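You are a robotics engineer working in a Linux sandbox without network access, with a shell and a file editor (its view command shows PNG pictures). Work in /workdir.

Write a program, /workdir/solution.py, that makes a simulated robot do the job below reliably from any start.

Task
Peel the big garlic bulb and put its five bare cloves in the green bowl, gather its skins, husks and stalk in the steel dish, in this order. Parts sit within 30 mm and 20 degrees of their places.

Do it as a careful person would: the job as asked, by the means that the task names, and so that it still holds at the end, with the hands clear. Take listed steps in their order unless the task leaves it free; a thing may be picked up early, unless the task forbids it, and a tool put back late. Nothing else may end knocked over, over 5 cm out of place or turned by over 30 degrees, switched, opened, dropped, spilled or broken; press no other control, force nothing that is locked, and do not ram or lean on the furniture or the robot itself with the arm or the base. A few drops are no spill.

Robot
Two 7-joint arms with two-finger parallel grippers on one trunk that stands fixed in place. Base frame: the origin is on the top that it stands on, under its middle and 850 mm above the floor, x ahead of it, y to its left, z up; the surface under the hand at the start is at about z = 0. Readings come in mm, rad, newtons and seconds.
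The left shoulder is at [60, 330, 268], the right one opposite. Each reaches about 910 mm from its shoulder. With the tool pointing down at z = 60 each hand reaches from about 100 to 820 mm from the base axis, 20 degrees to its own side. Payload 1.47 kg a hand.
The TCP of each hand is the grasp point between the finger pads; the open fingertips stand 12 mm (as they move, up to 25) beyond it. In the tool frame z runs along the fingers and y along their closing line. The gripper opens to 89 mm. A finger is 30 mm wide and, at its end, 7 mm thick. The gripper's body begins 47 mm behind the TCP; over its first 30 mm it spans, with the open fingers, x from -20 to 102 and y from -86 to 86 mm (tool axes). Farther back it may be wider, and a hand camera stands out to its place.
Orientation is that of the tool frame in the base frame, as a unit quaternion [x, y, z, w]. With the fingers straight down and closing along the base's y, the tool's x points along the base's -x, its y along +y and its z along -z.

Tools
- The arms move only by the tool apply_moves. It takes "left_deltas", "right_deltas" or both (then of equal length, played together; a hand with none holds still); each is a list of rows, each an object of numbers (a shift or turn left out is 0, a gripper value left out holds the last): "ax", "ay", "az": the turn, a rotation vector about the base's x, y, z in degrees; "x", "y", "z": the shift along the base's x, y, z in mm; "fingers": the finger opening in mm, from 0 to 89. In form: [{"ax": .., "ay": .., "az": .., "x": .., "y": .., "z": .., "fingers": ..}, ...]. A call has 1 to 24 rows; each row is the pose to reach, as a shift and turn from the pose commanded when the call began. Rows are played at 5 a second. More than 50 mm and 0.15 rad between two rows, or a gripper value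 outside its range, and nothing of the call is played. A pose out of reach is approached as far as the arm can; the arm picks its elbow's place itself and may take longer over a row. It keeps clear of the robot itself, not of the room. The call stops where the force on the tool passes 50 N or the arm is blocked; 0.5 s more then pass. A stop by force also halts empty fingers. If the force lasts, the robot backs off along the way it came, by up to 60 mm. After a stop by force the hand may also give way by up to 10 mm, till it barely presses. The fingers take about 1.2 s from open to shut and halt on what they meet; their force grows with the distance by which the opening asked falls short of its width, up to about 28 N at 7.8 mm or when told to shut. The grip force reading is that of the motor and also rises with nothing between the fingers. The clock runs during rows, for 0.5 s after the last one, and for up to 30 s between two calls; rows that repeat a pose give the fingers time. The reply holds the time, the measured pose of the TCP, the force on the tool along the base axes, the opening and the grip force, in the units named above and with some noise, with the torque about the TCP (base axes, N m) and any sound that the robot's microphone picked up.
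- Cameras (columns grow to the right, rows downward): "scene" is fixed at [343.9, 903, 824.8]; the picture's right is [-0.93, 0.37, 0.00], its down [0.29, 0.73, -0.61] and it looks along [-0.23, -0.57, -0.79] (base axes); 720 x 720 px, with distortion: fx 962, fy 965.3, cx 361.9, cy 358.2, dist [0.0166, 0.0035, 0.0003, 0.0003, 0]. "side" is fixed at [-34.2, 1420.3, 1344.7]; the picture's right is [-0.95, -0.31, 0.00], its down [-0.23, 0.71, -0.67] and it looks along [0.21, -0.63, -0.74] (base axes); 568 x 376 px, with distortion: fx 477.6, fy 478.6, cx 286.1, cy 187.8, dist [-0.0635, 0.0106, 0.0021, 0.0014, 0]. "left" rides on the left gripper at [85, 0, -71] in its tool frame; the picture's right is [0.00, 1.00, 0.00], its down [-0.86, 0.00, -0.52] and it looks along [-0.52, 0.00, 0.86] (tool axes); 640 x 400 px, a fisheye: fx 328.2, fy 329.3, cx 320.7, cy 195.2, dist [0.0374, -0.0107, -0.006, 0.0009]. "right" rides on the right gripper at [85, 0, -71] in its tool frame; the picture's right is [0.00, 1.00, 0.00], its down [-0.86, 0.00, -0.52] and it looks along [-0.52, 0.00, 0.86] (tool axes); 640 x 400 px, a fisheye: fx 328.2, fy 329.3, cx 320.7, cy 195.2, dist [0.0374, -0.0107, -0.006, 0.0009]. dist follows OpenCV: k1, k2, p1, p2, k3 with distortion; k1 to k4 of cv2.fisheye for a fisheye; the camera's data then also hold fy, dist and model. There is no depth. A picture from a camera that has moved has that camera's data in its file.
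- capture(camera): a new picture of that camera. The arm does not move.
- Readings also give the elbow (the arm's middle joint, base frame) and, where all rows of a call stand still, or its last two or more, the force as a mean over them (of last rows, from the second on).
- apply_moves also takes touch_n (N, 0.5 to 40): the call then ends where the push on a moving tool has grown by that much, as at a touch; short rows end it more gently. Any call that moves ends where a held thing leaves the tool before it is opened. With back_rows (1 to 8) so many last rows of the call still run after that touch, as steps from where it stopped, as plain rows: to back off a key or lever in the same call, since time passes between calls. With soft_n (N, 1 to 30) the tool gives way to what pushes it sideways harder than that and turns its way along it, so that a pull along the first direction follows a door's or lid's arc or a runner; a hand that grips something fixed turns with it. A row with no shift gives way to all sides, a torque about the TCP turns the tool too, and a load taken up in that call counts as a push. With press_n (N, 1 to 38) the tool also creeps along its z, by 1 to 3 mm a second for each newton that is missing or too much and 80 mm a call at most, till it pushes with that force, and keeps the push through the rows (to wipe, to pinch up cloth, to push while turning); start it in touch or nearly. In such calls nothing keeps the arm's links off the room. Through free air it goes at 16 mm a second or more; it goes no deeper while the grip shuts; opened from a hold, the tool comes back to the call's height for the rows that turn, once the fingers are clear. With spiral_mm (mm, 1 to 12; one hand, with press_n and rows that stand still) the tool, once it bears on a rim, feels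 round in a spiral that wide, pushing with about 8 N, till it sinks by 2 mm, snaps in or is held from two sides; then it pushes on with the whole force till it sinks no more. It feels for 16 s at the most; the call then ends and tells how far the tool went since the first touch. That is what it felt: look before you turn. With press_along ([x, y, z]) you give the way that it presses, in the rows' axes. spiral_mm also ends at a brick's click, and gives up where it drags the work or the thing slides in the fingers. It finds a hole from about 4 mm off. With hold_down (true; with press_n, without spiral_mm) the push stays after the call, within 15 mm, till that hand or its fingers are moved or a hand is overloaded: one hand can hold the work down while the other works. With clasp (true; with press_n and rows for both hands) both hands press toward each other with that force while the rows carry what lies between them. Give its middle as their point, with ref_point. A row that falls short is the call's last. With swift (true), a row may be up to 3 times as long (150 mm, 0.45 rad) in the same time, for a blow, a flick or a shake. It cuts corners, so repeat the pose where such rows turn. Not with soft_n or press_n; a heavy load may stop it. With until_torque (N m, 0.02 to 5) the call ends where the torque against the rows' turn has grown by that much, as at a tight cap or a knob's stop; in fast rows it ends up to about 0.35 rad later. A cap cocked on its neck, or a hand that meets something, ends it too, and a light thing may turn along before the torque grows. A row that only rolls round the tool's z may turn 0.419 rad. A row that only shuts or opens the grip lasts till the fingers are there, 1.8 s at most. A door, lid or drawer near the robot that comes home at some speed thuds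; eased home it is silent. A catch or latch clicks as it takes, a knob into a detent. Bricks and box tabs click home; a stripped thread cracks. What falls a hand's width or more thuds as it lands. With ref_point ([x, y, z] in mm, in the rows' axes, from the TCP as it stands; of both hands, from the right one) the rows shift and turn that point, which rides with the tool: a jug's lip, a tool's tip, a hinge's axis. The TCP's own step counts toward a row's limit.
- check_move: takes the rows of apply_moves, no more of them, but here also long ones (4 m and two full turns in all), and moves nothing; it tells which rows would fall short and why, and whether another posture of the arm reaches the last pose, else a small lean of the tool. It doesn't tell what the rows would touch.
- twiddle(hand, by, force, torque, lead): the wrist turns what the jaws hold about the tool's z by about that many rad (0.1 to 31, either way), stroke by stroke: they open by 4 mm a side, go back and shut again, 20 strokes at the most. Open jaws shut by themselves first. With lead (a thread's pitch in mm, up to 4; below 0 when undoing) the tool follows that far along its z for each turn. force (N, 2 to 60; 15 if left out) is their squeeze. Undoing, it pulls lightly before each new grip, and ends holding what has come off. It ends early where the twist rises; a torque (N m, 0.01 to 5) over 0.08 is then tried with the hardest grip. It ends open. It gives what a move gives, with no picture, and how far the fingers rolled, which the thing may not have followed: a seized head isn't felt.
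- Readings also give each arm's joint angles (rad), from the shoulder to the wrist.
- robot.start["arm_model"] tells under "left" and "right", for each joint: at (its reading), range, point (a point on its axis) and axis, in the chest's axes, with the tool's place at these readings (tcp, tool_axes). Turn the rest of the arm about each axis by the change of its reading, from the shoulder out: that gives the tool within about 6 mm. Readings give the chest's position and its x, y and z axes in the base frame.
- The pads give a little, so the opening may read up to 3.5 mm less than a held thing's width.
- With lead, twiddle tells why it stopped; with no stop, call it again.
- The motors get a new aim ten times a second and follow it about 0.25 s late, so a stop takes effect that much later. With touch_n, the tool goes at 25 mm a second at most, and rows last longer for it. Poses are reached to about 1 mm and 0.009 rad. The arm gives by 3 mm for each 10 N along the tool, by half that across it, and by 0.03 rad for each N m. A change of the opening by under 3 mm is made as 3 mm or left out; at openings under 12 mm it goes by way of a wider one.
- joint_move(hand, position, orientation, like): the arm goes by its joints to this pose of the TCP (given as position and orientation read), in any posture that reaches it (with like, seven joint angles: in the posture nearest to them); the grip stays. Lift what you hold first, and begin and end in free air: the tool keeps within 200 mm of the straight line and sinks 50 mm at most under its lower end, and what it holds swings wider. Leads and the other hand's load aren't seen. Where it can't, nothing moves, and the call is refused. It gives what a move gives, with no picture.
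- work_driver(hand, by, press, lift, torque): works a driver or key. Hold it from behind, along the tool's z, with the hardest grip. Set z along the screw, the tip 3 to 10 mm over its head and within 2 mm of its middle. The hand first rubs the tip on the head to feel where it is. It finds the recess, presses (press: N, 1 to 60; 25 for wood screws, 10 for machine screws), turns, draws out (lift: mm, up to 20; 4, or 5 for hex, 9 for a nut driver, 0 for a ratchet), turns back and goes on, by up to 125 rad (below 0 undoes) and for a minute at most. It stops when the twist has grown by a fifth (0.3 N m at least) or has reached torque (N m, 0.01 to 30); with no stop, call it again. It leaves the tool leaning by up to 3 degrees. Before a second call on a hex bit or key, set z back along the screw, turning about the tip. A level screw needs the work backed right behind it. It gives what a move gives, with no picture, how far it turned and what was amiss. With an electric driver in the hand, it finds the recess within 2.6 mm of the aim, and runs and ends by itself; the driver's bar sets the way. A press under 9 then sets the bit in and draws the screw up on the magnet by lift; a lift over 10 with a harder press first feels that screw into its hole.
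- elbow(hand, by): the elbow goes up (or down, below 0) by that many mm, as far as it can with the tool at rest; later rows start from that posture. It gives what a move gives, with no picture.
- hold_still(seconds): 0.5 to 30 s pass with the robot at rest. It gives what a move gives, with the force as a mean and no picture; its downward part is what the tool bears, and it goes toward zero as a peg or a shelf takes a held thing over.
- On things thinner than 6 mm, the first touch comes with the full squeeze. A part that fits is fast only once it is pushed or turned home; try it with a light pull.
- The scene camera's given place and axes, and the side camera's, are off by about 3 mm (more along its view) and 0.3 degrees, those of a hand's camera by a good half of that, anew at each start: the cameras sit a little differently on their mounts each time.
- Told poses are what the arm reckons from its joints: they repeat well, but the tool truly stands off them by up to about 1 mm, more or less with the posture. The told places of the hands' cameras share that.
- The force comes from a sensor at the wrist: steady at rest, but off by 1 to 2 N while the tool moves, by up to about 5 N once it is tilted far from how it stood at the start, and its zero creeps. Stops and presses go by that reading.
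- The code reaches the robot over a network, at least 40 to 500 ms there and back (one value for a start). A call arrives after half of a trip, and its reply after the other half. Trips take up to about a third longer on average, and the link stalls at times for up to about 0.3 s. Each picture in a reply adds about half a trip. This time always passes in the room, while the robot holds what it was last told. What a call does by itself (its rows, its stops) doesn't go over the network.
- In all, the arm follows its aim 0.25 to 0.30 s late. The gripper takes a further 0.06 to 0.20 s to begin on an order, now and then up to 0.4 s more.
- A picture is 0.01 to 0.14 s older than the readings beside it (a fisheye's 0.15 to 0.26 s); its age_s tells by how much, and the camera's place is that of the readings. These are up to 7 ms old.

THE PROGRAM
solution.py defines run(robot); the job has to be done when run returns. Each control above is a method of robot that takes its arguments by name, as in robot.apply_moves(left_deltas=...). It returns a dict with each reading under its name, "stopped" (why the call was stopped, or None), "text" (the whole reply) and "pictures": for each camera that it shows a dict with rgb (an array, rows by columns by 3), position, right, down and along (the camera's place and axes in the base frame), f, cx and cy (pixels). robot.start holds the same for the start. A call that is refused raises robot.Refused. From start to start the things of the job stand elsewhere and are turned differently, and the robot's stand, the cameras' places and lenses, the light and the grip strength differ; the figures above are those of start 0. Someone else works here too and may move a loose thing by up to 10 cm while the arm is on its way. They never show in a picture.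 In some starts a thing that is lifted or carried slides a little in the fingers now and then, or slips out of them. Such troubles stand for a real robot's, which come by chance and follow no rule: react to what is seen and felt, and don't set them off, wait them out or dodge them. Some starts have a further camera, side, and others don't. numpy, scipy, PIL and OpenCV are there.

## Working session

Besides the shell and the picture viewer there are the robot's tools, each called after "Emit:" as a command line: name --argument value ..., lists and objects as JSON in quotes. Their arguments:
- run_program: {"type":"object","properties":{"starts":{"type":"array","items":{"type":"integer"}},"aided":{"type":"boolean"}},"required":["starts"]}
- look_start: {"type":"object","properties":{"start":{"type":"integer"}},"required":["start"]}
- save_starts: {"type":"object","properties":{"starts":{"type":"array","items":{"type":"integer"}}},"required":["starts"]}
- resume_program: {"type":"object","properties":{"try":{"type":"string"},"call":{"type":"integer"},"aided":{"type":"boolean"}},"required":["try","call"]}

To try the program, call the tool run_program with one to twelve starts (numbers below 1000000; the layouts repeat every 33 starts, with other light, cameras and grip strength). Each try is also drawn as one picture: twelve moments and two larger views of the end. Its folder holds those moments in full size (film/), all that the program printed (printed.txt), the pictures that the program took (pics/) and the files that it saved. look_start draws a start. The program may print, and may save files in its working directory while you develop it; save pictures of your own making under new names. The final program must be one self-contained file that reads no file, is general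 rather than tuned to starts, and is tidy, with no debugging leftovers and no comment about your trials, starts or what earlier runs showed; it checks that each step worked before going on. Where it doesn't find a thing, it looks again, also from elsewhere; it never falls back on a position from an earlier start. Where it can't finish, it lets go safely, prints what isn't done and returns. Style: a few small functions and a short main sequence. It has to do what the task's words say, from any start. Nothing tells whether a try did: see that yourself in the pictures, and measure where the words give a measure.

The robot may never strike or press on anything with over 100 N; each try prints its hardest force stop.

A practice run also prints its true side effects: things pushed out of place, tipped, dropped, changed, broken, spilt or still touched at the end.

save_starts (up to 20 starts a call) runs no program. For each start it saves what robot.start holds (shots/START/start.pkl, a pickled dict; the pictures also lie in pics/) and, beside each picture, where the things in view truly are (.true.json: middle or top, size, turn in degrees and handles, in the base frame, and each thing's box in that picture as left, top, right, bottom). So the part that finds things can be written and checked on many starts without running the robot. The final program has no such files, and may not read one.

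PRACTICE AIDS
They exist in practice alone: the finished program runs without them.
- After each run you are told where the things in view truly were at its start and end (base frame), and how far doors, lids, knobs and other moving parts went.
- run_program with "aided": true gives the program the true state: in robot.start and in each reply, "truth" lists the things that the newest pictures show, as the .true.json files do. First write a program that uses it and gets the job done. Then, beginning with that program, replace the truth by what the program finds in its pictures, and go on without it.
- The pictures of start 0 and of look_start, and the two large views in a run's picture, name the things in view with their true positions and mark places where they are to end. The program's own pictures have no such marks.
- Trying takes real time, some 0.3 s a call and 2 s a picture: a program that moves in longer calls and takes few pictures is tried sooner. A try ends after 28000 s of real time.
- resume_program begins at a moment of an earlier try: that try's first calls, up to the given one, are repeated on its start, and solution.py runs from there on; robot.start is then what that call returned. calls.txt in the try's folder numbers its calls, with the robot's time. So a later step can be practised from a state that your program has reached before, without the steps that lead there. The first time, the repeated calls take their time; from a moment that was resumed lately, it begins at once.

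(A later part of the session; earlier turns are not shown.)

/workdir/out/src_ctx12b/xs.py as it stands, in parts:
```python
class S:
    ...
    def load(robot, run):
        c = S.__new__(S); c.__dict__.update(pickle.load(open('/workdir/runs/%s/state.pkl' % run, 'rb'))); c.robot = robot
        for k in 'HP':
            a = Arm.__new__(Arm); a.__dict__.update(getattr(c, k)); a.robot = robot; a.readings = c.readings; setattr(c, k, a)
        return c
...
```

```bash
cd /workdir; cat src/f_peel.py
```

```text
# ---------------------------------------------------------------- peeling

Tab = namedtuple("Tab", "kind radius height slope width opening lay_height")
PINCHES = {"skin": Tab("skin", 25.5, 49, 25, 19, 29, 48), "husk": Tab("husk", 11.3, 59, 0, 9, 15, 30)}


def tab_pose(tab):
    """The fingertips at a tab that stands toward the bulb's x, pointing inward, the camera at the root's side."""
    z = -(np.cos(np.radians(tab.slope)) * X + np.sin(np.radians(tab.slope)) * Z)
    return pose([tab.radius, 0, tab.height] - z * tip_reach(tab.width), np.column_stack([np.cross(z, Y), -Y, z]))


class Bulb:
    """The bulb in the holder's fingers, and the pieces left on it."""

    def __init__(self, counter, holder, standing):
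        self.counter, self.holder = counter, holder
        self.puller, = (arm for arm in counter.arms if arm is not holder)
        self.hold = np.linalg.inv(holder.measured()) @ standing
        self.mismatch, self.felt = np.zeros(3), np.zeros(3)
        self.aside = (400, 2000 * self.puller.side, 0)
        self.left = {kind: list(angles) for kind, angles in ANGLES.items()}
        places = [np.array([350.0, y, 112]) for y in sorted(range(-100, 101, 20), key=abs)]
        place = max(places, key=lambda p: min(counter.outside("bowl", p), counter.outside("dish", p), 90))
        self.work = pose(place) @ turn(-30 * holder.side * X) @ pose(-26 * Z) @ turn(-90 * holder.side * Z)

    def frame(self):
        if not self.holder.holds():
            raise GiveUp("the bulb has slipped out of the fingers")
        return self.holder.measured() @ self.hold

    def flank(self, angle):
        """The bulb's frame as the puller meets it, with x toward that side."""
        return pose(self.mismatch + self.felt) @ self.frame() @ turn(angle * Z)

    def tug(self):
        """The force between the two hands."""
        return (self.puller.read("contact_force") - self.holder.read("contact_force")) / 2

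    def stand(self, taker):
        """Stand the bulb on the counter on that arm's side, and loosen the fingers. Returns its pose."""
        hand, lean = self.holder, np.linalg.inv(self.hold)
        self.puller.park()
        spots = self.counter.spots("bulb", hand, (350, 120 * taker.side, 0), lambda spot: taker.distance(spot) < FAR)
        stands = (pose(spot - ROOT * Z) @ turn((hand.bearing(spot) - azimuth(lean[:3, 0])) * Z) @ lean for spot in spots)
        goal = self.counter.clearest((carry(goal, hand_points(20)), goal) for goal in stands if hand.reaches(goal))
        hand.travel(pose(16 * Z) @ goal)
        hand.line(pose(-6 * Z) @ goal, step=3, touch_n=2)
        standing = self.frame()
        log('regrip', hand.readings['clock'], standing[:3, 3], DEV['gap'])  #DEV
        standing[2, 3] = -ROOT
        hand.grip(18)
        return standing

    def regrip(self, height):
        """Take the stalk anew, straight from above and that far up."""
        hand, standing = self.holder, self.stand(self.holder)
        hand.line(downward(carry(standing, height * Z), azimuth(hand.aim[:3, 0])), step=8, rest=1)
        hand.grip(0)
        self.hold = np.linalg.inv(hand.measured()) @ standing
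        self.hold[1, 3] = 0
        hand.shift(60 * Z, step=15)

    def face(self, angle, toward):
        """Roll the bulb till that side of it faces that way."""
        axes = self.holder.aim[:3, :3]
        self.holder.roll(wrap(azimuth(toward @ axes) - azimuth(self.frame()[:3, :3] @ heading(angle) @ axes)))

    def present(self, angle, tab):
        """Hold that side of the bulb before the puller, which stands ready for such a tab."""
        ready = tab_pose(tab) @ pose(-45 * Z)
        posts = {self.holder: downward(self.hold[2, 3] * Z, 90 * self.holder.side), self.puller: ready}
        for arm in sorted(posts, key=lambda arm: arm.aim[2, 3]):
            away = np.linalg.inv(self.work @ posts[arm]) @ arm.aim
            if np.linalg.norm(away[:3, 3]) > (8 if arm is self.holder else 45) or away[2, 2] < 0.88:
                arm.travel(self.work @ posts[arm])
        self.face(angle, self.work[:3, 0])
        self.puller.line(self.flank(angle) @ ready, rest=1)

    def shot(self, arm):
        DEV['extra'] = dict(hold=self.hold, left={k: list(v) for k, v in self.left.items()}, holder=self.holder.name, mismatch=self.mismatch.copy())  #DEV
        return arm.look(), self.holder.measured()

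    def fit(self, shots, doubts):
        """Correct the bulb's pose in the fingers; with more doubts also the cameras' places and the arms' mismatch."""
        def parts(unknowns):
            shift, vector, *offsets = np.r_[unknowns, np.zeros(15 - len(unknowns))].reshape(5, 3)
            return self.hold @ pose(shift) @ turn(vector, 87 * Z), *offsets

        def place(unknowns, shot):
            (view, hand), (hold, own, other, mismatch) = shot, parts(unknowns)
            error = -own @ view.axes if view.arm is self.holder else self.mismatch + mismatch - other @ view.axes
            return pose(error) @ hand @ hold

        unknowns, quality = fit_outlines(shots, bulb_points(self.left), place, np.array(doubts, float))
        log('   fit', unknowns, quality)  #DEV
        self.hold, own, other, mismatch = parts(unknowns)
        self.holder.camera_offset += own
        self.puller.camera_offset += other
        self.mismatch += mismatch
        return quality

    def calibrate(self):
        DEV['tag'] = 'cal'  #DEV
        shots = []
        for angle, roll in ((0, -60), (90, 0), (180, 60), (270, 0)):
            self.present(angle + 20, PINCHES["skin"])
            self.puller.line(self.puller.aim @ turn(roll * Z))
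            shots += [self.shot(arm) for arm in (self.puller, self.holder)[:1 if roll else 2]]
        self.fit(shots, [2, 2, 2, 3, 3, 6] + [2.5] * 6 + [0.7] * 3)

    def sight(self, angle, tab):
        """Present that side, and see how the bulb sits in the fingers now."""
        self.present(angle, tab)
        self.fit([self.shot(arm) for arm in (self.puller, self.holder)], [1.5, 1.5, 1.5, 3, 3, 3])

    def bears(self, kind, angle):
        """Look whether a piece is still on: a skin hides the purple, a husk shows it, a clove stands out in cream."""
        def shows(measure, radius, aside=0):
            self.present(angle + aside, PINCHES["skin"])
            belly = carry(self.flank(angle), np.mgrid[radius - 3:radius + 4, -6:7:2, 20:28].reshape(3, -1).T)
            share = plan([self.shot(self.puller)[0]], belly[None], measure).mean()
            DEV['shares'] = DEV.get('shares', []) + [(angle, round(float(share), 2))]  #DEV
            return share > 0.3

        DEV['tag'] = 'bears-%s-%d' % (kind, angle)  #DEV
        if kind == "clove":
            return all(shows(cream, 18, aside) for aside in (80, -80, -30, 30))
        return shows(purple, 24) == (kind == "husk")


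def take_bulb(counter):
    """Pick the bulb up by its stalk. The hand at the dish's side is to be free for the peel: if only that one
    reaches the bulb, it stands it before the other."""
    holder, level = max(counter.arms, key=lambda arm: arm.distance(counter.place("dish"))), 0
    counter.boards.append(counter.place("bulb"))
    for _ in range(6):
        hand = counter.free_arm(counter.place("bulb"), holder.base)
        hand.grip(36)
        standing = bulb_pose(counter.locate(hand, "bulb"), pose(level * Z) @ counter.poses["bulb"])
        dev_bulb(standing)  #DEV
        if not level:
            counter.boards.append(standing[:3, 3])
        goal = hand.over(carry(standing, 78 * Z))
        hand.travel(pose(35 * Z) @ goal)
        if hand.line(goal, step=5, rest=1, touch_n=4) and 6 < hand.grip(0) < 14:
            bulb = Bulb(counter, hand, standing)
            if hand.shift(60 * Z, step=15) and hand.holds():
                if hand is holder:
                    return bulb
                counter.poses["bulb"], level = bulb.stand(holder), -ROOT
        hand.grip(36)
    raise GiveUp("the bulb's stalk can't be gripped")


def follows(bulb, outward, zero):
    """Whether the pinched piece comes along. The pull is kept too weak to break a clove off."""
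    for distance in (0.5, 0.35, 0.35, 0.35, 0.35, 0.5, 0.6, 0.8):
        bulb.puller.shift(distance * outward, rest=1)
        DEV['t'] += ' %.1f' % ((zero - bulb.tug()) @ outward)  #DEV
        if (zero - bulb.tug()) @ outward > 0.7:
            return False
    return True


def clamp(bulb, angle):
    """Squeeze a husk's shoulder and the root together: that seats a husk or a clove that is half loose."""
    hand, ready = bulb.puller, bulb.puller.aim
    hand.grip(46)
    bulb.holder.shift(60 * Z)
    frame = bulb.flank(angle)
    goal = frame @ pose([5.5, 0, 24.5]) @ turn(-68 * Y) @ pose(-tip_reach(31) * Z) @ turn(90 * hand.side * Z)
    hand.line(goal @ pose(-45 * Z))
    hand.line(goal, step=8, rest=1)
    zero = bulb.tug()  #DEV
    hand.grip(0)
    hand.shift(0 * Z, rest=3)
    DEV['t'] += ' CLAMP g%.1f %s %s' % (hand.gap(), np.round((bulb.tug() - zero) @ frame[:3, :3], 1), heard())  #DEV
    DEV['tag'] = 'clamp'; hand.look()  #DEV
    hand.grip(46)
    hand.line(goal @ pose(-45 * Z), step=15)
    hand.line(ready)
    bulb.holder.shift(-60 * Z)
    DEV['t'] += ' o' + heard()  #DEV


def came_along(bulb, angle, frame):
    """Whether a clove sits in the husk that has been drawn out; the holder's camera looks into it."""
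    inside = carry(pose(45 * frame[:3, 0]) @ frame, np.mgrid[12:19, -3:4:2, 19:29].reshape(3, -1).T)
    camera = azimuth(np.linalg.inv(bulb.hold)[:3, 0])
    bulb.face(camera - 115 * np.sign(wrap(camera - angle)), frame[:3, 0])
    DEV['tag'] = 'inside'; DEV['extra'] = inside  #DEV
    view = bulb.holder.look()
    DEV['t'] += ' cream %.2f purple %.2f' % (plan([view], inside[None], cream).mean(), plan([view], inside[None], purple).mean())  #DEV
    return plan([view], inside[None], cream).mean() > 0.06


def put_back(bulb, tab, angle):
    """Set a husk with its clove back on the root."""
    bulb.face(angle, bulb.work[:3, 0])
    hand, frame = bulb.puller, bulb.flank(angle)
    zero = bulb.tug()  #DEV
    for place in ([8, 0, 3], [0, 0, 3], [0, 0, -3], [0, 0, 1]):
        hand.line(frame @ pose(place) @ tab_pose(tab), step=8 if place[0] else 2, rest=1)
        DEV['t'] += ' %s%s' % (np.round((bulb.tug() - zero) @ frame[:3, :3], 1), heard())  #DEV
    reseat(bulb, tab, angle)


def pinch_off(bulb, tab, frame, aside):
    """Pinch a tab off centre, which jolts its piece loose, and draw that out. False if it hasn't come free;
    if it hasn't even popped, the sideways force has told where the tab truly stands."""
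    hand, here = bulb.puller, frame @ pose(aside * Y) @ tab_pose(tab)
    hand.grip(tab.opening)
    hand.line(here, step=8, rest=2)
    zero, hand.sounds = bulb.tug(), ""
    hand.grip(0)
    sideways, popped = (bulb.tug() - zero) @ frame[:3, 1], "pop" in hand.sounds
    DEV['t'] += ' | g%.1f%s v%.1f' % (hand.gap(), heard(), sideways)  #DEV
    if hand.holds() and not follows(bulb, frame[:3, 0], zero):
        DEV['t'] += heard()  #DEV
        hand.line(here)
        if not popped:
            bulb.felt += 0.8 * np.clip(sideways + 0.3 * aside, -1, 1) * frame[:3, 1]
        DEV['t'] += ' f%.1f' % bulb.felt[0]  #DEV
        return False
    hand.line(frame @ pose(45 * X) @ tab_pose(tab), step=15)
    return True


def reseat(bulb, tab, angle):
    """Let go of a piece that has not come free and press it home, so that the next pinch can jolt it again."""
    hand, frame = bulb.puller, bulb.flank(angle)
    if tab.kind == "skin":
        hand.line(frame @ pose(-3.5 * Z) @ tab_pose(tab), rest=1)
        hand.line(frame @ tab_pose(tab))
    DEV['t'] += ' B' + heard()  #DEV
    hand.grip(tab.opening)
    DEV['t'] += ' o' + heard()  #DEV
    hand.line(frame @ tab_pose(tab) @ pose(-45 * Z), step=15)
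    if tab.kind == "husk":
        clamp(bulb, angle)


def lay_down(bulb, tab):
    """Lay a piece that hangs by its tab on the counter, hollow side down."""
    hand, counter, kind = bulb.puller, bulb.counter, tab.kind
    middle = carry(np.linalg.inv(tab_pose(tab)), 35 * Z)
    if not hand.holds():
        counter.note(kind, hand.lost_at)
        return

    def lay(spot, side):
        goal = downward(spot + tab.lay_height * Z, hand.bearing(spot) + side) @ turn(tab.slope * Y)
        return spot, pose((spot - carry(goal, middle)) * (X + Y)) @ goal

    points = hand_points(tab.opening + 8)
    lays = (lay(spot, side) for spot in counter.spots(kind, hand, bulb.aside) for side in (0, 50, -50, 100, -100))
    spot, goal = counter.clearest((carry(goal, points), (spot, goal)) for spot, goal in lays if hand.reaches(goal))
    if hand.side * (spot[1] - bulb.work[1, 3]) < 260:
        bulb.holder.park()
    hand.travel(pose(16 * Z) @ goal)
    if hand.holds():
        hand.line(pose(-8 * Z) @ goal, step=4, touch_n=1.5)
    log('   lay', kind, spot[:2], DEV['gap'], hand.holds(), hand.aim[2, 3], hand.readings['clock'])  #DEV
    counter.note(kind, spot if hand.holds() else hand.lost_at)
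    hand.grip(tab.opening + 8)
    hand.shift(60 * Z)


def pull_off(bulb, kind, angle, retry):
    """Take a skin or a husk off by its tab, and lay it down. A retry pinches deeper."""
    hand, tab = bulb.puller, PINCHES[kind]._replace(radius=PINCHES[kind].radius - 1.5 * min(retry, 2))
    for aside in (1.5, -1.5, 1.5, -1.5):
        DEV['tag'] = 'aim-%s-%d' % (kind, angle); DEV['t'] = ''  #DEV
        bulb.sight(angle, tab)
        frame = bulb.flank(angle)
        if not pinch_off(bulb, tab, frame, aside):
            reseat(bulb, tab, angle)
        elif hand.holds() and kind == "husk" and came_along(bulb, angle, frame):
            put_back(bulb, tab, angle)
        else:
            log(kind, angle, DEV['t'], hand.holds(), heard(), dev_state(bulb))  #DEV
            bulb.left[kind].remove(angle)
            lay_down(bulb, tab)
            return
        log(kind, angle, DEV['t'], 'AGAIN', heard(), dev_state(bulb))  #DEV


def tip_down(bulb, angle):
    """Tilt the bulb with that clove down, and lower it till the clove meets the counter at a free spot. Returns the spot."""
    hand, counter = bulb.holder, bulb.counter
    lean, contact = turn(-52 * hand.side * X), 24 * heading(angle) + 19.5 * Z
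    lying = lean @ turn((90 * hand.side - angle) * Z)
    lying = pose(-carry(lying, contact)) @ lying
    grasp = lying @ np.linalg.inv(bulb.hold)
    points = np.vstack([carry(grasp, hand_points(30)), carry(lying, bulb_points(bulb.left)[::40])])
    spots = counter.spots("clove", hand, bulb.aside, lambda spot: hand.reaches(pose(spot) @ grasp))
    spot = counter.clearest((points + spot, spot) for spot in spots)
    bulb.puller.park()
    hand.travel(aloft(pose(spot + grasp[:3, 3]) @ lean @ downward(0 * Z, 0)))
    bulb.face(angle, hand.side * lean[:3, 1])
    hand.shift(spot + 8 * Z - carry(bulb.frame(), contact), step=25, rest=1)
    hand.sounds = ""
    hand.shift(-11.5 * Z, step=2, touch_n=1.5)
    DEV['t'] = '%s %d at %s gap %.0f touch %.1f' % ('clove', angle, spot[:2], DEV['gap'], carry(bulb.frame(), contact)[2])  #DEV
    return spot


def press_off(bulb, kind, angle, retry):
    """Press a clove against the counter till it snaps off the root, and draw the bulb away. A retry may press harder."""
    hand, spot = bulb.holder, tip_down(bulb, angle)
    hand.shift(0 * Z, rest=2)
    zero, pushes = hand.read("contact_force")[2], [0]
    while "pop" not in hand.sounds and max(pushes) - 2 < pushes[-1] < 10 + retry and len(pushes) < 7 + retry:
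        hand.shift(carry(turn(-25 * hand.side * X), -1.3 * Z), rest=1)
        pushes.append(hand.read("contact_force")[2] - zero)
        DEV['t'] += ' %.1f%s' % (pushes[-1], hand.sounds)  #DEV
    hand.shift(carry(turn(-52 * hand.side * X), [0, -25 * hand.side, -3]), step=4)
    bulb.left[kind].remove(angle)
    bulb.counter.note(kind, spot, angle)
    hand.shift(60 * Z)
    log(DEV['t'], heard(), hand.readings['clock'])  #DEV


def strip(bulb, kind, take_off):
    """Take all pieces of a kind off, and see that they are gone."""
    for retry in range(5):
        for angle in list(bulb.left[kind]):
            take_off(bulb, kind, angle, retry)
        DEV['shares'] = []; DEV['tag'] = 'sight'  #DEV
        bulb.sight(0, PINCHES["skin"])
        bulb.left[kind] = [angle for angle in ANGLES[kind] if bulb.bears(kind, angle)]
        log('inspect', kind, DEV['shares'], bulb.left[kind])  #DEV
        bulb.counter.loose = [piece for piece in bulb.counter.loose if piece.origin not in bulb.left[kind]]
        if not bulb.left[kind]:
            return
    raise GiveUp(f"a {kind} doesn't come off")


def lay_stalk(bulb):
    """Set the root on the counter with the stalk leaning over a free spot, and let it down there."""
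    def lay(spot, side):
        way = heading(hand.bearing(spot) + side)
        goal = downward(0 * Z, azimuth(way)) @ turn(45 * Y)
        goal = pose(spot + 44 * way + 6 * Z - carry(goal @ bulb.hold, ROOT * Z)) @ goal
        return np.vstack([carry(goal, hand_points(30)), carry(pose(spot) @ turn(azimuth(way) * Z), block((-60, -16, 0), (60, 16, 1)))]), (spot, goal)

    hand, counter = bulb.holder, bulb.counter
    lays = (lay(spot, side) for spot in counter.spots("stalk", hand, bulb.aside) for side in (-90, 90, -50, 50, 0))
    spot, goal = counter.clearest((points, answer) for points, answer in lays if hand.reaches(answer[1]))
    bulb.puller.park()
    hand.travel(pose(8 * Z) @ goal)
    hand.line(pose(-4 * Z) @ goal, step=2, touch_n=1.5)
    log('stalk at', spot[:2], 'gap', DEV['gap'], 'way', azimuth(goal[:3, 2]), 'touch', hand.aim[2, 3] - goal[2, 3])  #DEV
    hand.grip(30)
    counter.note("stalk", spot)
    hand.shift(-50 * hand.aim[:3, 2], step=15)
```

```bash
cd /workdir; cat src/g_main.py; cat src/dev.py; cat src/y0.py src/y15.py src/y16.py
```

```text
# ---------------------------------------------------------------- gathering

DISH_SPOTS = [(-45, 0, 0), (45, 0, 0), (0, -35, 0), (0, 35, 0), (-50, 35, 0), (50, -35, 0), (50, 35, 0), (-10, -10, 0)]


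def choose_grasp(counter, arm, piece, failed):
    """The opening and the pose to grip a lying piece from above: where it is narrowest, the fingertips just over
    the counter or the board, and not closing along a direction that has just failed. In a tight place the pads'
    edges will do."""
    def grasp(side):
        closing = arm.bearing(piece.place) + side + 90
        spread = (piece.points - piece.place) @ heading(closing)
        opening = min(np.ptp(spread) + 20, 89)
        goal = arm.over(piece.place + heading(closing) * (spread.min() + spread.max()) / 2, side)
        hand = carry(goal, np.vstack([hand_points(opening), hand_points(18)]))
        on_board = (apart(hand[hand[:, 2] < BOARD_HEIGHT, None], counter.wood) < 5).any()
        lift = 1.5 + BOARD_HEIGHT * on_board - hand[:, 2].min()
        tried = any(abs(wrap(closing - angle, 180)) < 20 for angle in failed[-2:])
        return (tried, lift / 4 + spread.std()), opening, pose(lift * Z) @ goal

    grasps = sorted(map(grasp, range(-150, 151, 15)), key=lambda grasp: grasp[0])[:14 if piece.kind == "clove" else 8]
    choices = ((opening, goal @ pose(offset * X)) for offset in (0, 7, -7) for _, opening, goal in grasps)
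    return counter.clearest(((carry(goal, hand_points(opening)), (opening, goal)) for opening, goal in choices), piece)


def pick_up(arm, opening, goal):
    arm.grip(opening)
    arm.travel(pose(35 * Z) @ goal)
    landed = arm.line(goal, step=5, touch_n=3) or arm.aim[2, 3] < goal[2, 3] + 10 and arm.shift(2 * Z, rest=1)
    DEV['t'] = 'pick %s %s open %.0f clear %.0f z %.1f' % (DEV['kind'], arm.name, opening, DEV['gap'], arm.measured()[2, 3])  #DEV
    if landed and arm.grip(0) > 3 and arm.shift(20 * Z, step=8, rest=1) and arm.holds():
        log(DEV['t'], 'gap', arm.gap())  #DEV
        arm.shift(40 * Z)
        return True
    log(DEV['t'], 'FAILED gap', arm.gap(), heard())  #DEV
    arm.grip(opening)
    arm.shift(40 * Z)
    return False


def release(arm, goal):
    """Let the held piece down to that pose and go up again. Returns where it left the fingers, or None if it clings."""
    arm.travel(pose(35 * Z) @ goal)
    if arm.holds():
        arm.line(goal, step=5, touch_n=2)
    place = arm.read("position") if arm.holds() else arm.lost_at
    log('   put', arm.holds(), DEV['gap'], arm.measured()[:3, 3], arm.readings['clock'])  #DEV
    arm.grip(arm.gap() + 14)
    arm.shift(60 * Z)
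    return place if arm.grip(0) < 3 else None


def put_in(counter, arm, kind):
    """Release the held piece in its vessel, just above what is already there."""
    vessel = VESSELS[kind]
    counter.locate(arm, vessel)
    number = sum(counter.gathered[other] for other in VESSELS if VESSELS[other] == vessel)
    spot = np.array(DISH_SPOTS[number % len(DISH_SPOTS)]) if vessel == "dish" else 12 * heading(144 * number)
    points = np.vstack([hand_points(arm.gap() + 14), block((-RADII[kind] - 12, -10, 0), (RADII[kind] + 12, 10, 22))])
    goals = (arm.over(carry(counter.poses[vessel], share * spot + 45 * Z), side)
             for share in (1, 0.6, 0) for side in (0, 30, -30, 60, -60, 90, -90, 130, -130))
    return release(arm, counter.clearest((carry(goal, points), goal) for goal in goals))


def put_down(counter, arm, kind):
    """Release the held piece on a free spot of the counter that the other arm reaches."""
    spots = counter.spots(kind, arm, arm.read("position"), lambda spot: all(any_arm.distance(spot) < FAR - 40 for any_arm in counter.arms))
    goals = (arm.over(spot + 4 * Z, side) for spot in spots for side in (0, 90, -90))
    return release(arm, counter.clearest((carry(goal, hand_points(arm.gap() + 14)), goal) for goal in goals))


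def wipe_off(counter, arm, kind):
    """Rub a piece that clings to a finger off on the counter. Returns where."""
    for tilt in (35, -35, 35, -35):
        spots = counter.spots(kind, arm, arm.read("position"))
        goals = (arm.over(spot + 9 * Z, side) @ turn(tilt * Y, 25 * Z) for spot in spots for side in (0, 90, -90))
        goal = counter.clearest((carry(goal, hand_points(89)), goal) for goal in goals if arm.reaches(goal))
        arm.grip(45)
        arm.travel(pose(35 * Z) @ goal)
        arm.line(goal, step=5, touch_n=8)
        for stroke in (20, -40):
            arm.shift(stroke * goal[:3, 1], step=8)
        arm.shift(60 * Z)
        log('   wipe', tilt, heard())  #DEV
        if arm.grip(0) < 3:
            return carry(goal, 25 * Z)
    raise GiveUp(f"a {kind} clings to a finger")


def fetch(counter, wanted):
    """Take a piece from the counter to its vessel, or to where the other arm can do that."""
    kind, vessel = wanted.kind, counter.place(VESSELS[wanted.kind])
    arm = counter.free_arm(wanted.place, vessel)
    piece = counter.look_for(arm, wanted)
    if piece is None:
        return
    DEV['kind'] = kind  #DEV
    opening, goal = choose_grasp(counter, arm, piece, wanted.failed)
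    counter.loose = [other for other in counter.loose if other is not piece]
    if pick_up(arm, opening, goal):
        place = (put_in if arm.distance(vessel) < FAR else put_down)(counter, arm, kind)
        counter.note(kind, wipe_off(counter, arm, kind) if place is None else place)
    else:
        counter.loose.append(piece._replace(failed=(*wanted.failed, azimuth(goal[:3, 1]))))


def gather(counter, kinds):
    """Fetch all pieces of these kinds, till a survey shows none left; comb the counter for any that may be astray."""
    def lying():
        return [piece for piece in counter.loose if piece.kind in kinds
                and len(piece.failed) < (12 if counter.missing(piece.kind) else 0 if counter.remote(piece) else 2)]

    def rank(piece):
        return counter.remote(piece), piece.kind != "clove", len(piece.failed), kinds.index(piece.kind)

    for _ in range(50):
        if not lying():
            counter.take_stock()
        if not lying() and (counter.unsure or any(map(counter.missing, kinds))):
            counter.comb(max(reversed(kinds), key=counter.missing), lying)
        if not lying():
            return
        fetch(counter, min(lying(), key=rank))


def let_go(counter, arm):
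    """Set down whatever the hand holds, and get it out of the way."""
    with suppress(GiveUp):
        if arm.holds():
            spot = counter.spots("bulb", arm, arm.read("position"))[0]
            arm.travel(arm.over(spot + 120 * Z))
            arm.line(arm.over(spot + 3 * Z), step=5, touch_n=2)
            arm.grip(arm.gap() + 20)
        arm.park()


def run(robot):
    readings = dict(robot.start)
    counter = Counter([Arm(robot, name, readings) for name in ("left", "right")])
    try:
        views = counter.search("bulb", "bowl", "dish")
        counter.foreign = [piece for piece in counter.strays(views, WHOLE) if apart(piece.place, counter.place("bulb")) > 60]
        log('foreign', [(p.kind, np.round(p.place[:2]).tolist()) for p in counter.foreign])  #DEV
        bulb = take_bulb(counter)
        bulb.regrip(103)
        bulb.calibrate()
        strip(bulb, "skin", pull_off)
        strip(bulb, "husk", pull_off)
        bulb.regrip(82)
        bulb.sight(0, PINCHES["skin"])
        strip(bulb, "clove", press_off)
        lay_stalk(bulb)
        gather(counter, ["clove"])
        gather(counter, ["clove", "skin", "husk", "stalk"])
        log('DONE', readings['clock'], 'elbow', DEV['elbow'])  #DEV
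    except GiveUp as reason:
        log('GIVEUP', reason, readings['clock'])  #DEV
        print(f"Not done: {reason}.")
        for arm in sorted(counter.arms, key=Arm.holds):
            let_go(counter, arm)
    for kind in filter(counter.missing, COUNTS):
        print(f"Not known to be in the {VESSELS[kind]}: {counter.missing(kind)} {kind}(s).")


# dev helpers
import os, pickle
DEV = dict(n=0, truth=[], f=None, snd='', tag='')
def log(*a):
    if DEV['f'] is None: DEV['f'] = open('log.txt', 'w')
    print(*[np.round(x, 1).tolist() if isinstance(x, np.ndarray) else round(float(x), 2) if isinstance(x, (float, np.floating)) else x for x in a], file=DEV['f'], flush=True)
def dev_reply(arm, r, goal):
    z = [(k, v) for k, v in r.items() if ('sound' in k or 'heard' in k) and v]
    if z: DEV['snd'] += '<%s>' % z[0][1]; DEV['key'] = z[0][0]
    if r['stopped'] and 'changed by as much' not in r['stopped']: log('  STOP', arm.name, r['clock'], r['stopped'][:90])
    e = np.linalg.norm(arm.measured()[:3, 3] - goal[:3, 3])
    if e > 6 and not r['stopped']: log('  SHORT', arm.name, r['clock'], e, goal[:3, 3], arm.read('joint angles'))
    DEV['elbow'] = min(DEV.get('elbow', (99,)), (round(arm.read('elbow')[0]), np.round(goal[:3, 3]).tolist(), np.round(goal[:3, 2], 1).tolist()))
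def heard():
    s, DEV['snd'] = DEV['snd'], ''
    return s
def dev_look(arm, r):
    DEV['n'] += 1; DEV['truth'] = r.get('truth', [])
    os.makedirs('v', exist_ok=True)
    pickle.dump(dict(pic=r['pictures'][arm.name], truth=DEV['truth'], arm=arm.name, tag=DEV['tag'], extra=DEV.get('extra'), off=arm.camera_offset.copy(),
                     read={k: v for k, v in arm.readings.items() if k.startswith(('left_', 'right_', 'clock'))}), open('v/%03d.pkl' % DEV['n'], 'wb'))
def truth(name, T=None):
    return [t for t in (DEV['truth'] if T is None else T) if t['name'].endswith(name)]

def dev_found(name, found, last):
    t = truth({'bulb': 'big garlic stalk', 'bowl': 'bowl', 'dish': 'steel dish'}[name])
    if found is None or np.linalg.norm((found[:3, 3] - last)[:2]) > 10 or (t and np.linalg.norm(found[:2, 3] - t[0]['centre'][:2]) > 5):
        log('   locate', name, None if found is None else found[:2, 3], DEV['score'], 'last', last[:2], 'true', t and t[0]['centre'][:2])
def dev_bulb(T):
    t = truth('big garlic stalk')
    log('bulb', T[:2, 3], azimuth(T[:3, 0]), 'true', t and (t[0]['centre'], t[0]['yaw']))
def dev_pieces(wanted, seen):
    o = []
    for p in seen:
        T = [t for t in DEV['truth'] if 'garlic' in t['name'] and 'board' not in t['name']]
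        t = min(T, key=lambda t: np.linalg.norm(t['centre'][:2] - p.place[:2])) if T else None
        e = np.linalg.norm(t['centre'][:2] - p.place[:2]) if t else 0
        if np.linalg.norm(p.place - wanted.place) < 30 or (t and (e > 14 or not t['name'].endswith(p.kind))):
            o.append('%s %s %s%s' % (p.kind, np.round(p.place - wanted.place)[:2].astype(int).tolist(), DEV['feats'][tuple(p.place)][:3], '' if not t else ' (%s %.0f)' % (t['name'][-5:], e)))
    log('  look', DEV['n'], wanted.kind, np.round(wanted.place[:2]), '; '.join(o))


def dev_state(bulb):
    if not DEV['truth']: return ''
    inv = np.linalg.inv(pose(bulb.mismatch) @ bulb.holder.measured() @ bulb.hold); n = dict(skin=0, husk=0, clove=0)
    for k in n:
        n[k] = sum(t['centre'][2] > 50 and 'big' in t['name'] or t['centre'][2] > 50 and k == 'husk' for t in truth(k))
    return 'up s%(skin)d h%(husk)d c%(clove)d' % n
def state(bulb):
    inv = np.linalg.inv(bulb.frame()); out = ''
    for k in ('skin', 'husk', 'clove'):
        o = []
        for t in truth(k):
            if 'big' not in t['name'] and k != 'husk': continue
            d = carry(inv, t['centre'])
            if np.hypot(*d[:2]) < 26 and 15 < d[2] < 45: o.append('%d' % (azimuth(d) % 360) + ('^' if d[2] > {'husk': 39.3, 'clove': 27.5, 'skin': 99}[k] else ''))
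            elif t['centre'][2] > 50: o.append('H')
        if k != 'skin' or o: out += ' %s:%s' % (k[0], ','.join(sorted(o)))
    return out
def setup(robot):
    readings = dict(robot.start); counter = Counter([Arm(robot, n, readings) for n in ("left", "right")])
    T = {t['name']: t for t in robot.start['truth']}
    for arm in sorted(counter.arms, key=lambda arm: -arm.side * arm.aim[1, 3]): arm.park()
    if any(n not in T for n in ('big garlic stalk', 'bowl', 'steel dish')):
        for arm in counter.arms:
            arm.travel(downward([350, 200 * arm.side, 330], 0)); arm.look(); T.update({t['name']: t for t in DEV['truth']}); arm.park()
    for n, m in (('bulb', 'big garlic stalk'), ('bowl', 'bowl'), ('dish', 'steel dish')):
        counter.poses[n] = pose(np.array(T[m]['centre']) * (1, 1, 0)) @ turn(T[m]['yaw'] * Z)
    hand = min(counter.arms, key=lambda a: a.distance(counter.place('bulb'))); standing = counter.poses['bulb']; hand.grip(36)
    counter.boards.append(standing[:3, 3]); near = hand.distance(standing[:3, 3]) < NEAR
    goal = hand.over(carry(standing, 78 * Z)); hand.travel(pose(35 * Z) @ goal); hand.line(goal, step=8, rest=1); hand.grip(0)
    bulb = Bulb(counter, hand, standing); hand.shift(60 * Z, step=15)
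    if near: bulb.regrip(103)
    bulb.calibrate(); P = bulb.puller; i = 0
    for angle in SKINS: pull_off(bulb, 'skin', angle)
    return bulb
def drop(bulb, kind, angle):
    P = bulb.puller; bulb.left[kind].remove(angle); i = DEV['i'] = DEV.get('i', 0) + 1
    P.line(pose([-10 * i, 90 * P.side, 30]) @ P.aim); P.grip(PINCHES[kind].opening + 10); P.shift(0 * Z, rest=1); heard(); P.line(pose([10 * i, -80 * P.side, -25]) @ P.aim)
SKINS = (0, 180)
def run(robot):
    readings = dict(robot.start); counter = Counter([Arm(robot, n, readings) for n in ("left", "right")])
    for arm in sorted(counter.arms, key=lambda arm: -arm.side * arm.aim[1, 3]): arm.park()
    rng = np.random.default_rng(1)
    for hand in counter.arms[:1]:
        for trial in range(3):
            hand.travel(pose([350, 0, 112]) @ turn(-30 * hand.side * X) @ pose(-26 * Z) @ turn(-90 * hand.side * Z) @ downward(82 * Z, 90 * hand.side))
            lean = turn(-52 * hand.side * X); a0 = rng.uniform(-180, 180)
            for k, spot in enumerate([(340, -110), (400, -70), (340, -30), (400, 0), (350, 50)]):
                g = np.array([spot[0], (spot[1] + 15) * hand.side, 120.0]); J = lambda: np.round(hand.read('joint angles'), 1).tolist()
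                try:
                    hand.travel(aloft(pose(g) @ lean @ downward(0 * Z, 0))); a = J()
                    hand.roll(wrap(a0 + 72 * k)); hand.shift(g - hand.aim[:3, 3], step=25); log(spot, a, '->', J()); hand.shift(20 * Z)
                except GiveUp as e: log('GIVEUP', J())
        hand.park()
def run(robot):
    readings = dict(pickle.load(open('/workdir/shots/16/start.pkl', 'rb'))); readings.update(robot.start)
    counter = Counter([Arm(robot, n, readings) for n in ("left", "right")]); hand = counter.arms[0]
    J = lambda: np.round(hand.read('joint angles'), 1).tolist()
    log('start', J(), hand.aim[:3, 3], hand.aim[:3, 2], hand.aim[:3, 0], counter.arms[1].aim[:3, 3])
    g = pose([375, -35.5, 200]) @ turn(-52 * X) @ downward(0 * Z, 0)
    def jm(g, like=None):
        try:
            r = robot.joint_move(hand='left', position=g[:3, 3].tolist(), orientation=Rotation.from_matrix(g[:3, :3]).as_quat().tolist(), **({'like': like} if like else {}))
            hand._done(r, g); log('ok', J(), r['clock']); return True
        except robot.Refused as e: log('refused', str(e)[:100])
    log(hand._swing(g), J())
    log(hand._swing(pose([-35, 20, 0]) @ g), J())
    P = aloft(hand.parking)
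    for dz in (0, 100, 100):
        hand.shift(dz * Z); log('up', J())
        if jm(P, [0.1, -0.1, 0, 2.2, 0, 1.1, 0.0]) or jm(P): break
```

```bash
cd /workdir; cat src/e_room.py; python3 - <<'E'
import pickle,numpy as np
s=pickle.load(open('shots/16/start.pkl','rb'))
print(s['arm_model']); print(s['chest position'], s['chest axes'])
E
```

```text
# ---------------------------------------------------------------- the counter and the room on it

FINDERS = {"bulb": find_bulb, "bowl": find_bowl, "dish": find_dish}
COUNTS = {"clove": 5, "skin": 2, "husk": 5, "stalk": 1}
VESSELS = {"clove": "bowl", "skin": "dish", "husk": "dish", "stalk": "dish"}
HEIGHTS = {"bowl": BOWL_HEIGHT, "dish": DISH_HEIGHT}
RADII = {"clove": 20, "skin": 33, "husk": 25, "stalk": 44, "bulb": 32}
VANTAGES = ([(350, 400, 330), (350, 130, 330)], [(290, 560, 380), (370, 260, 400)], [(220, 620, 300), (330, 60, 280)])
WHOLE = patch(np.array([260, 0, 0]), 330, 760)


def block(low, high):
    return np.mgrid[tuple(slice(a, b, 1j * ((b - a) // 10 + 2)) for a, b in zip(low, high))].reshape(3, -1).T


def hand_points(opening):
    """Points that fill the fingers, the gripper's body and its camera, in the tool's frame."""
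    half, tip = opening / 2, tip_reach(opening)
    finger = np.vstack([block((-15, half, tip - 11), (15, half + 7, tip)), block((-15, half, -22), (15, half + 14, tip - 11)),
                        block((-15, half, -47), (15, half + 45, -22))])
    return np.vstack([finger, finger * (1, -1, 1), block((-22, -52, -125), (22, 52, -47)),
                      block((-56, -30, -122), (-32, 30, -85)), block((22, -22, -102), (108, 22, -68))])


def disc(centre, radius):
    return patch(centre, radius, radius)[ring(0, radius)]


def apart(a, b):
    return np.linalg.norm((a - b)[..., :2], axis=-1)


def alike(a, b, within=25):
    return a.kind == b.kind and apart(a.place, b.place) < within


def views_over(arm, place):
    """Look at a place from above, from one side after another or from as near to that as the arm gets.
    Yields the views so far, from the second on."""
    views = []
    for side in (60, -60, -150, 150):
        with suppress(GiveUp):
            arm.travel(aloft(arm.over(place * (X + Y), side) @ pose(-175 * Z)))
        views.append(arm.look())
        if len(views) > 1:
            yield views


class Counter:
    """What stands and lies on the counter."""

    def __init__(self, arms):
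        self.arms = arms
        self.poses, self.boards, self.loose, self.foreign = {}, [], [], []
        self.wood = np.zeros((0, 3))
        self.gathered, self.unsure = dict.fromkeys(VESSELS, 0), False

    def place(self, name):
        return self.poses[name][:3, 3]

    def nearest(self, place):
        return min(self.arms, key=lambda arm: arm.distance(place))

    def free_arm(self, place, toward=None):
        """The arm nearest to a place, with the other one out of its way. Where both reach it well, the one
        nearest to where the thing is to go."""
        shared = toward is not None and all(NEAR < arm.distance(place) < FAR for arm in self.arms)
        arm, other = sorted(self.arms, key=lambda arm: arm.distance(toward if shared else place))
        other.park()
        return arm

    def survey(self, vantages):
        views = []
        for arm in sorted(self.arms, key=lambda arm: -arm.side * arm.aim[1, 3]):
            arm.park()
        for arm in self.arms:
            for x, y, z in vantages:
                arm.travel(downward([x, y * arm.side, z], 0) @ turn(5 * Y))
                views.append(arm.look())
            arm.park()
        return views

    def search(self, *names):
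        """Find these things anywhere, from other vantages if need be. Returns the views that showed them."""
        DEV['tag'] = 'survey'  #DEV
        for vantages in VANTAGES:
            views = self.survey(vantages)
            found = {name: FINDERS[name](views, WHOLE) for name in names}
            log('search', {k: None if v is None else np.round(v[:2, 3]).tolist() for k, v in found.items()})  #DEV
            if all(frame is not None for frame in found.values()):
                self.poses.update(found)
                return views
        raise GiveUp("the " + " and the ".join(name for name in names if found[name] is None) + " can't be seen")

    def locate(self, arm, name):
        """Find a thing again from right above, following it if it has been moved. Returns the views."""
        for _ in range(4):
            DEV['tag'] = name  #DEV
            last = self.place(name)
            for views in views_over(arm, last):
                found = FINDERS[name](views, patch(last, 240, 240))
                dev_found(name, found, last)  #DEV
                if found is not None:
                    self.poses[name] = found
                    break
            else:
                self.search(name)
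            if found is not None and apart(found[:3, 3], last) < 25:
                return views
        raise GiveUp(f"the {name} doesn't stay in one place")

    def outside(self, name, points):
        """How far points lie outside the rim of the bowl or the dish."""
        if name == "bowl":
            return apart(points, self.place(name)) - BOWL_RADIUS
        return dish_distance(carry(np.linalg.inv(self.poses[name]), points))

    def spots(self, kind, arm, toward, usable=lambda spot: True):
        """Places where that arm can put such a thing down: the roomy ones first, and of those the nearest to a point.
        Places from which it would take both arms to get it to its vessel count as less roomy."""
        spots = np.array([(x, y, 0.0) for y in range(-480, 481, 10) for x in range(160, 401, 10)])
        spots = spots[np.argsort(apart(spots, np.array(toward)))]
        reach = [apart(spots, other.base) > NEAR + 30 for other in self.arms] + [apart(spots, arm.base) < FAR - 20]
        spots = np.array(list(filter(usable, spots[np.all(reach, axis=0)])))
        room = [self.outside(name, spots) - 22 for name in HEIGHTS]
        room += [apart(spots, board) - BOARD_RADIUS for board in self.boards]
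        room += [apart(spots, piece.place) - RADII[piece.kind] for piece in self.loose + self.foreign]
        room = np.minimum(np.min(room, axis=0) - RADII[kind], 18)
        if kind in VESSELS:
            room -= 15 * (apart(spots, self.nearest(self.place(VESSELS[kind])).base) > FAR - 20)
        return spots[np.argsort(-room, kind="stable")][:max((room > 0).sum(), 50)]

    def clearest(self, choices, target=None):
        """Of (points, answer) pairs, the first answer whose points keep well clear of everything, else the best.
        A piece to be gripped is no obstacle, nor is the board that it may lie on."""
        rims = {name: patch(self.place(name), 130, 130) for name in HEIGHTS}
        things = [(rims[name][abs(self.outside(name, rims[name])) < 1], HEIGHTS[name]) for name in HEIGHTS]
        things += [(disc(board, BOARD_RADIUS), BOARD_HEIGHT) for board in self.boards if target is None]
        things += [(piece.points, 28) for piece in self.loose + self.foreign if piece is not target]
        tree = spatial.cKDTree(np.vstack([points + z * Z for points, height in things for z in range(height, 0, -10)]))
        best = -np.inf, None
        for points, answer in choices:
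            low = points[points[:, 2] < 90]
            gap = min(tree.query(low, distance_upper_bound=20)[0].min(initial=20),
                      (FRONT + 135 - points[:, 0].max()) / 2, *(apart(points, arm.base).min() - 80 for arm in self.arms))
            best = max(best, (gap, answer), key=lambda pair: pair[0])
            if gap > 10:
                break
        DEV['gap'] = best[0]  #DEV
        if best[1] is None:
            raise GiveUp("there is no room within reach")
        return best[1]

    def note(self, kind, place, origin=None):
        """A piece has left the fingers over that place. If that was high over its vessel, it may have missed it."""
        if self.outside(VESSELS[kind], place) < -15:
            self.gathered[kind] += 1
            self.unsure |= place[2] > BOWL_HEIGHT + 25
        else:
            self.loose.append(Piece(kind, place * (X + Y), disc(place, RADII[kind] // 2 * 2), origin))

    def missing(self, kind):
        return max(COUNTS[kind] - self.gathered[kind], 0)

    def remote(self, piece):
        """Whether it lies away from the work, where other things are kept."""
        return abs(piece.place[1]) > 505 and min(self.outside(name, piece.place) for name in HEIGHTS) > 80

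    def record(self, seen):
        """Note pieces that have been seen, in place of those that were thought to lie there."""
        seen = [piece._replace(failed=next((old.failed for old in self.loose if alike(old, piece)), ())) for piece in seen]
        self.loose = [old for old in self.loose if not any(alike(old, piece) for piece in seen)] + seen

    def hides(self, view, grid):
        """The places of a grid that the vessels hide from that view."""
        sight = (view.origin - grid) / view.origin[2]
        return np.any([self.outside(name, grid + share * HEIGHTS[name] * sight) < 0 for name in HEIGHTS for share in (0, 0.5, 1)], 0)

    def strays(self, views, grid):
        """The pieces that the views show outside the vessels and that were not there at the start."""
        return [piece for piece in find_pieces(views, grid, [self.hides(view, grid) for view in views])
                if 0 < piece.place[0] < 480 and self.nearest(piece.place).distance(piece.place) > 80
                and apart(piece.place, 0) > 130 and all(apart(piece.place, other.place) > 30 for other in self.foreign)]

    def look_for(self, arm, wanted):
        """Look closely where a piece should lie and note what lies about. Returns it, if it is there."""
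        DEV['tag'] = 'piece'  #DEV
        grid = patch(wanted.place, 140, 140)
        self.loose = [piece for piece in self.loose if apart(piece.place, wanted.place) > 30]
        for views in views_over(arm, wanted.place):
            seen = sorted(self.strays(views, grid), key=lambda piece: (piece.kind != wanted.kind, apart(piece.place, wanted.place)))
            if seen and alike(seen[0], wanted, 30):
                dev_pieces(wanted, seen)  #DEV
                self.record(seen[1:] + [whole_skin(views, seen[0].place) if wanted.kind == "skin" else seen[0]])
                self.wood = grid[ndimage.binary_opening(plan(views, grid + BOARD_HEIGHT * Z, wooden) > 0.4, ring(0, 6))]
                return self.loose[-1]
            self.record(seen)
        dev_pieces(wanted, seen)  #DEV
        return None

    def take_stock(self):
        """Survey the counter, and look closely at whatever lies there unaccounted for."""
        DEV['tag'] = 'stock'  #DEV
        views = self.survey(VANTAGES[0])
        for name in HEIGHTS:
            found = FINDERS[name](views, patch(self.place(name), 240, 240))
            if found is None or apart(found[:3, 3], self.place(name)) > 25:
                log('   stock: vessel', name, None if found is None else found[:2, 3])  #DEV
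                self.locate(self.free_arm(self.place(name)), name)
        for piece in (piece for some in (views, views[:2], views[2:]) for piece in self.strays(some, WHOLE)):
            if not self.remote(piece) and not any(alike(piece, other) for other in self.loose):
                self.look_for(self.free_arm(piece.place), piece)
        log('stock', [(p.kind, np.round(p.place[:2]).tolist()) for p in self.loose], self.gathered)  #DEV

    def comb(self, kind, found):
        """Look closely all over the counter, from that kind's vessel outward, till something is found."""
        places = [np.array([x, y, 0.0]) for x in (190, 370) for y in range(-450, 451, 180)]
        for place in sorted(places, key=lambda place: (self.nearest(place) is not self.nearest(self.place(VESSELS[kind])),
                                                       apart(place, self.place(VESSELS[kind])))):
            self.look_for(self.free_arm(place), Piece(kind, place, None))
            if found():
                return
        self.unsure = False
{'left': {'at': [-0.50632, -0.29618, 0.07348, 2.24432, 0.02426, 1.19101, 2.69898], 'range': [[-3.05433, 3.05433], [-2.02458, 2.05949], [-3.05433, 3.05433], [-0.05236, 3.15905], [-3.05433, 3.05433], [-1.65806, 3.10669], [-3.05433, 3.05433]], 'point': [[60.0, 330.0, 0.0], [60.0, 330.0, 0.0], [-14.8, 288.5, 280.3], [30.9, 309.4, 295.6], [344.8, 457.0, 241.2], [344.8, 457.0, 241.2], [413.6, 489.7, 144.3]], 'axis': [[0.0, 0.0, -1.0], [-0.485, 0.8745, 0.0], [0.2553, 0.1416, -0.9564], [-0.4222, 0.9063, 0.0214], [-0.8391, -0.3996, 0.3691], [-0.4304, 0.9026, -0.0011], [-0.002, 0.0002, 1.0]], 'slides': [False, False, False, False, False, False, False], 'tcp': [413.9, 489.6, -5.5], 'tool_axes': [[-1.0, -0.0022, -0.002], [-0.0022, 1.0, -0.0002], [0.002, -0.0002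, -1.0]]}, 'right': {'at': [0.4009, 0.29967, 0.32044, 1.4111, -0.09425, 1.44426, -2.42199], 'range': [[-3.05433, 3.05433], [-2.02458, 2.05949], [-3.05433, 3.05433], [-0.05236, 3.15905], [-3.05433, 3.05433], [-1.65806, 3.10669], [-3.05433, 3.05433]], 'point': [[60.0, -330.0, 0.0], [60.0, -330.0, 0.0], [139.6, -296.3, 280.0], [177.0, -262.5, 265.3], [444.6, -37.6, 299.2], [444.6, -37.6, 299.2], [501.9, 12.6, 202.3]], 'axis': [[0.0, 0.0, 1.0], [-0.3902, 0.9207, 0.0], [0.2718, 0.1152, 0.9555], [-0.6475, 0.7564, 0.093], [0.7461, 0.654, -0.1246], [-0.6592, 0.752, -0.0003], [0.0014, 0.0008, -1.0]], 'slides': [False, False, False, False, False, False, False], 'tcp': [502.1, 12.7, 52.5], 'tool_axes': [[-1.0, -0.0002, -0.0014], [-0.0002, 1.0, 0.0008], [0.0014, 0.0008, -1.0]]}}
[-0.1, 0.1, 268.0] [[1.0, 0.0, 0.0], [0.0, 1.0, 0.0], [0.0, 0.0, 1.0]]
```

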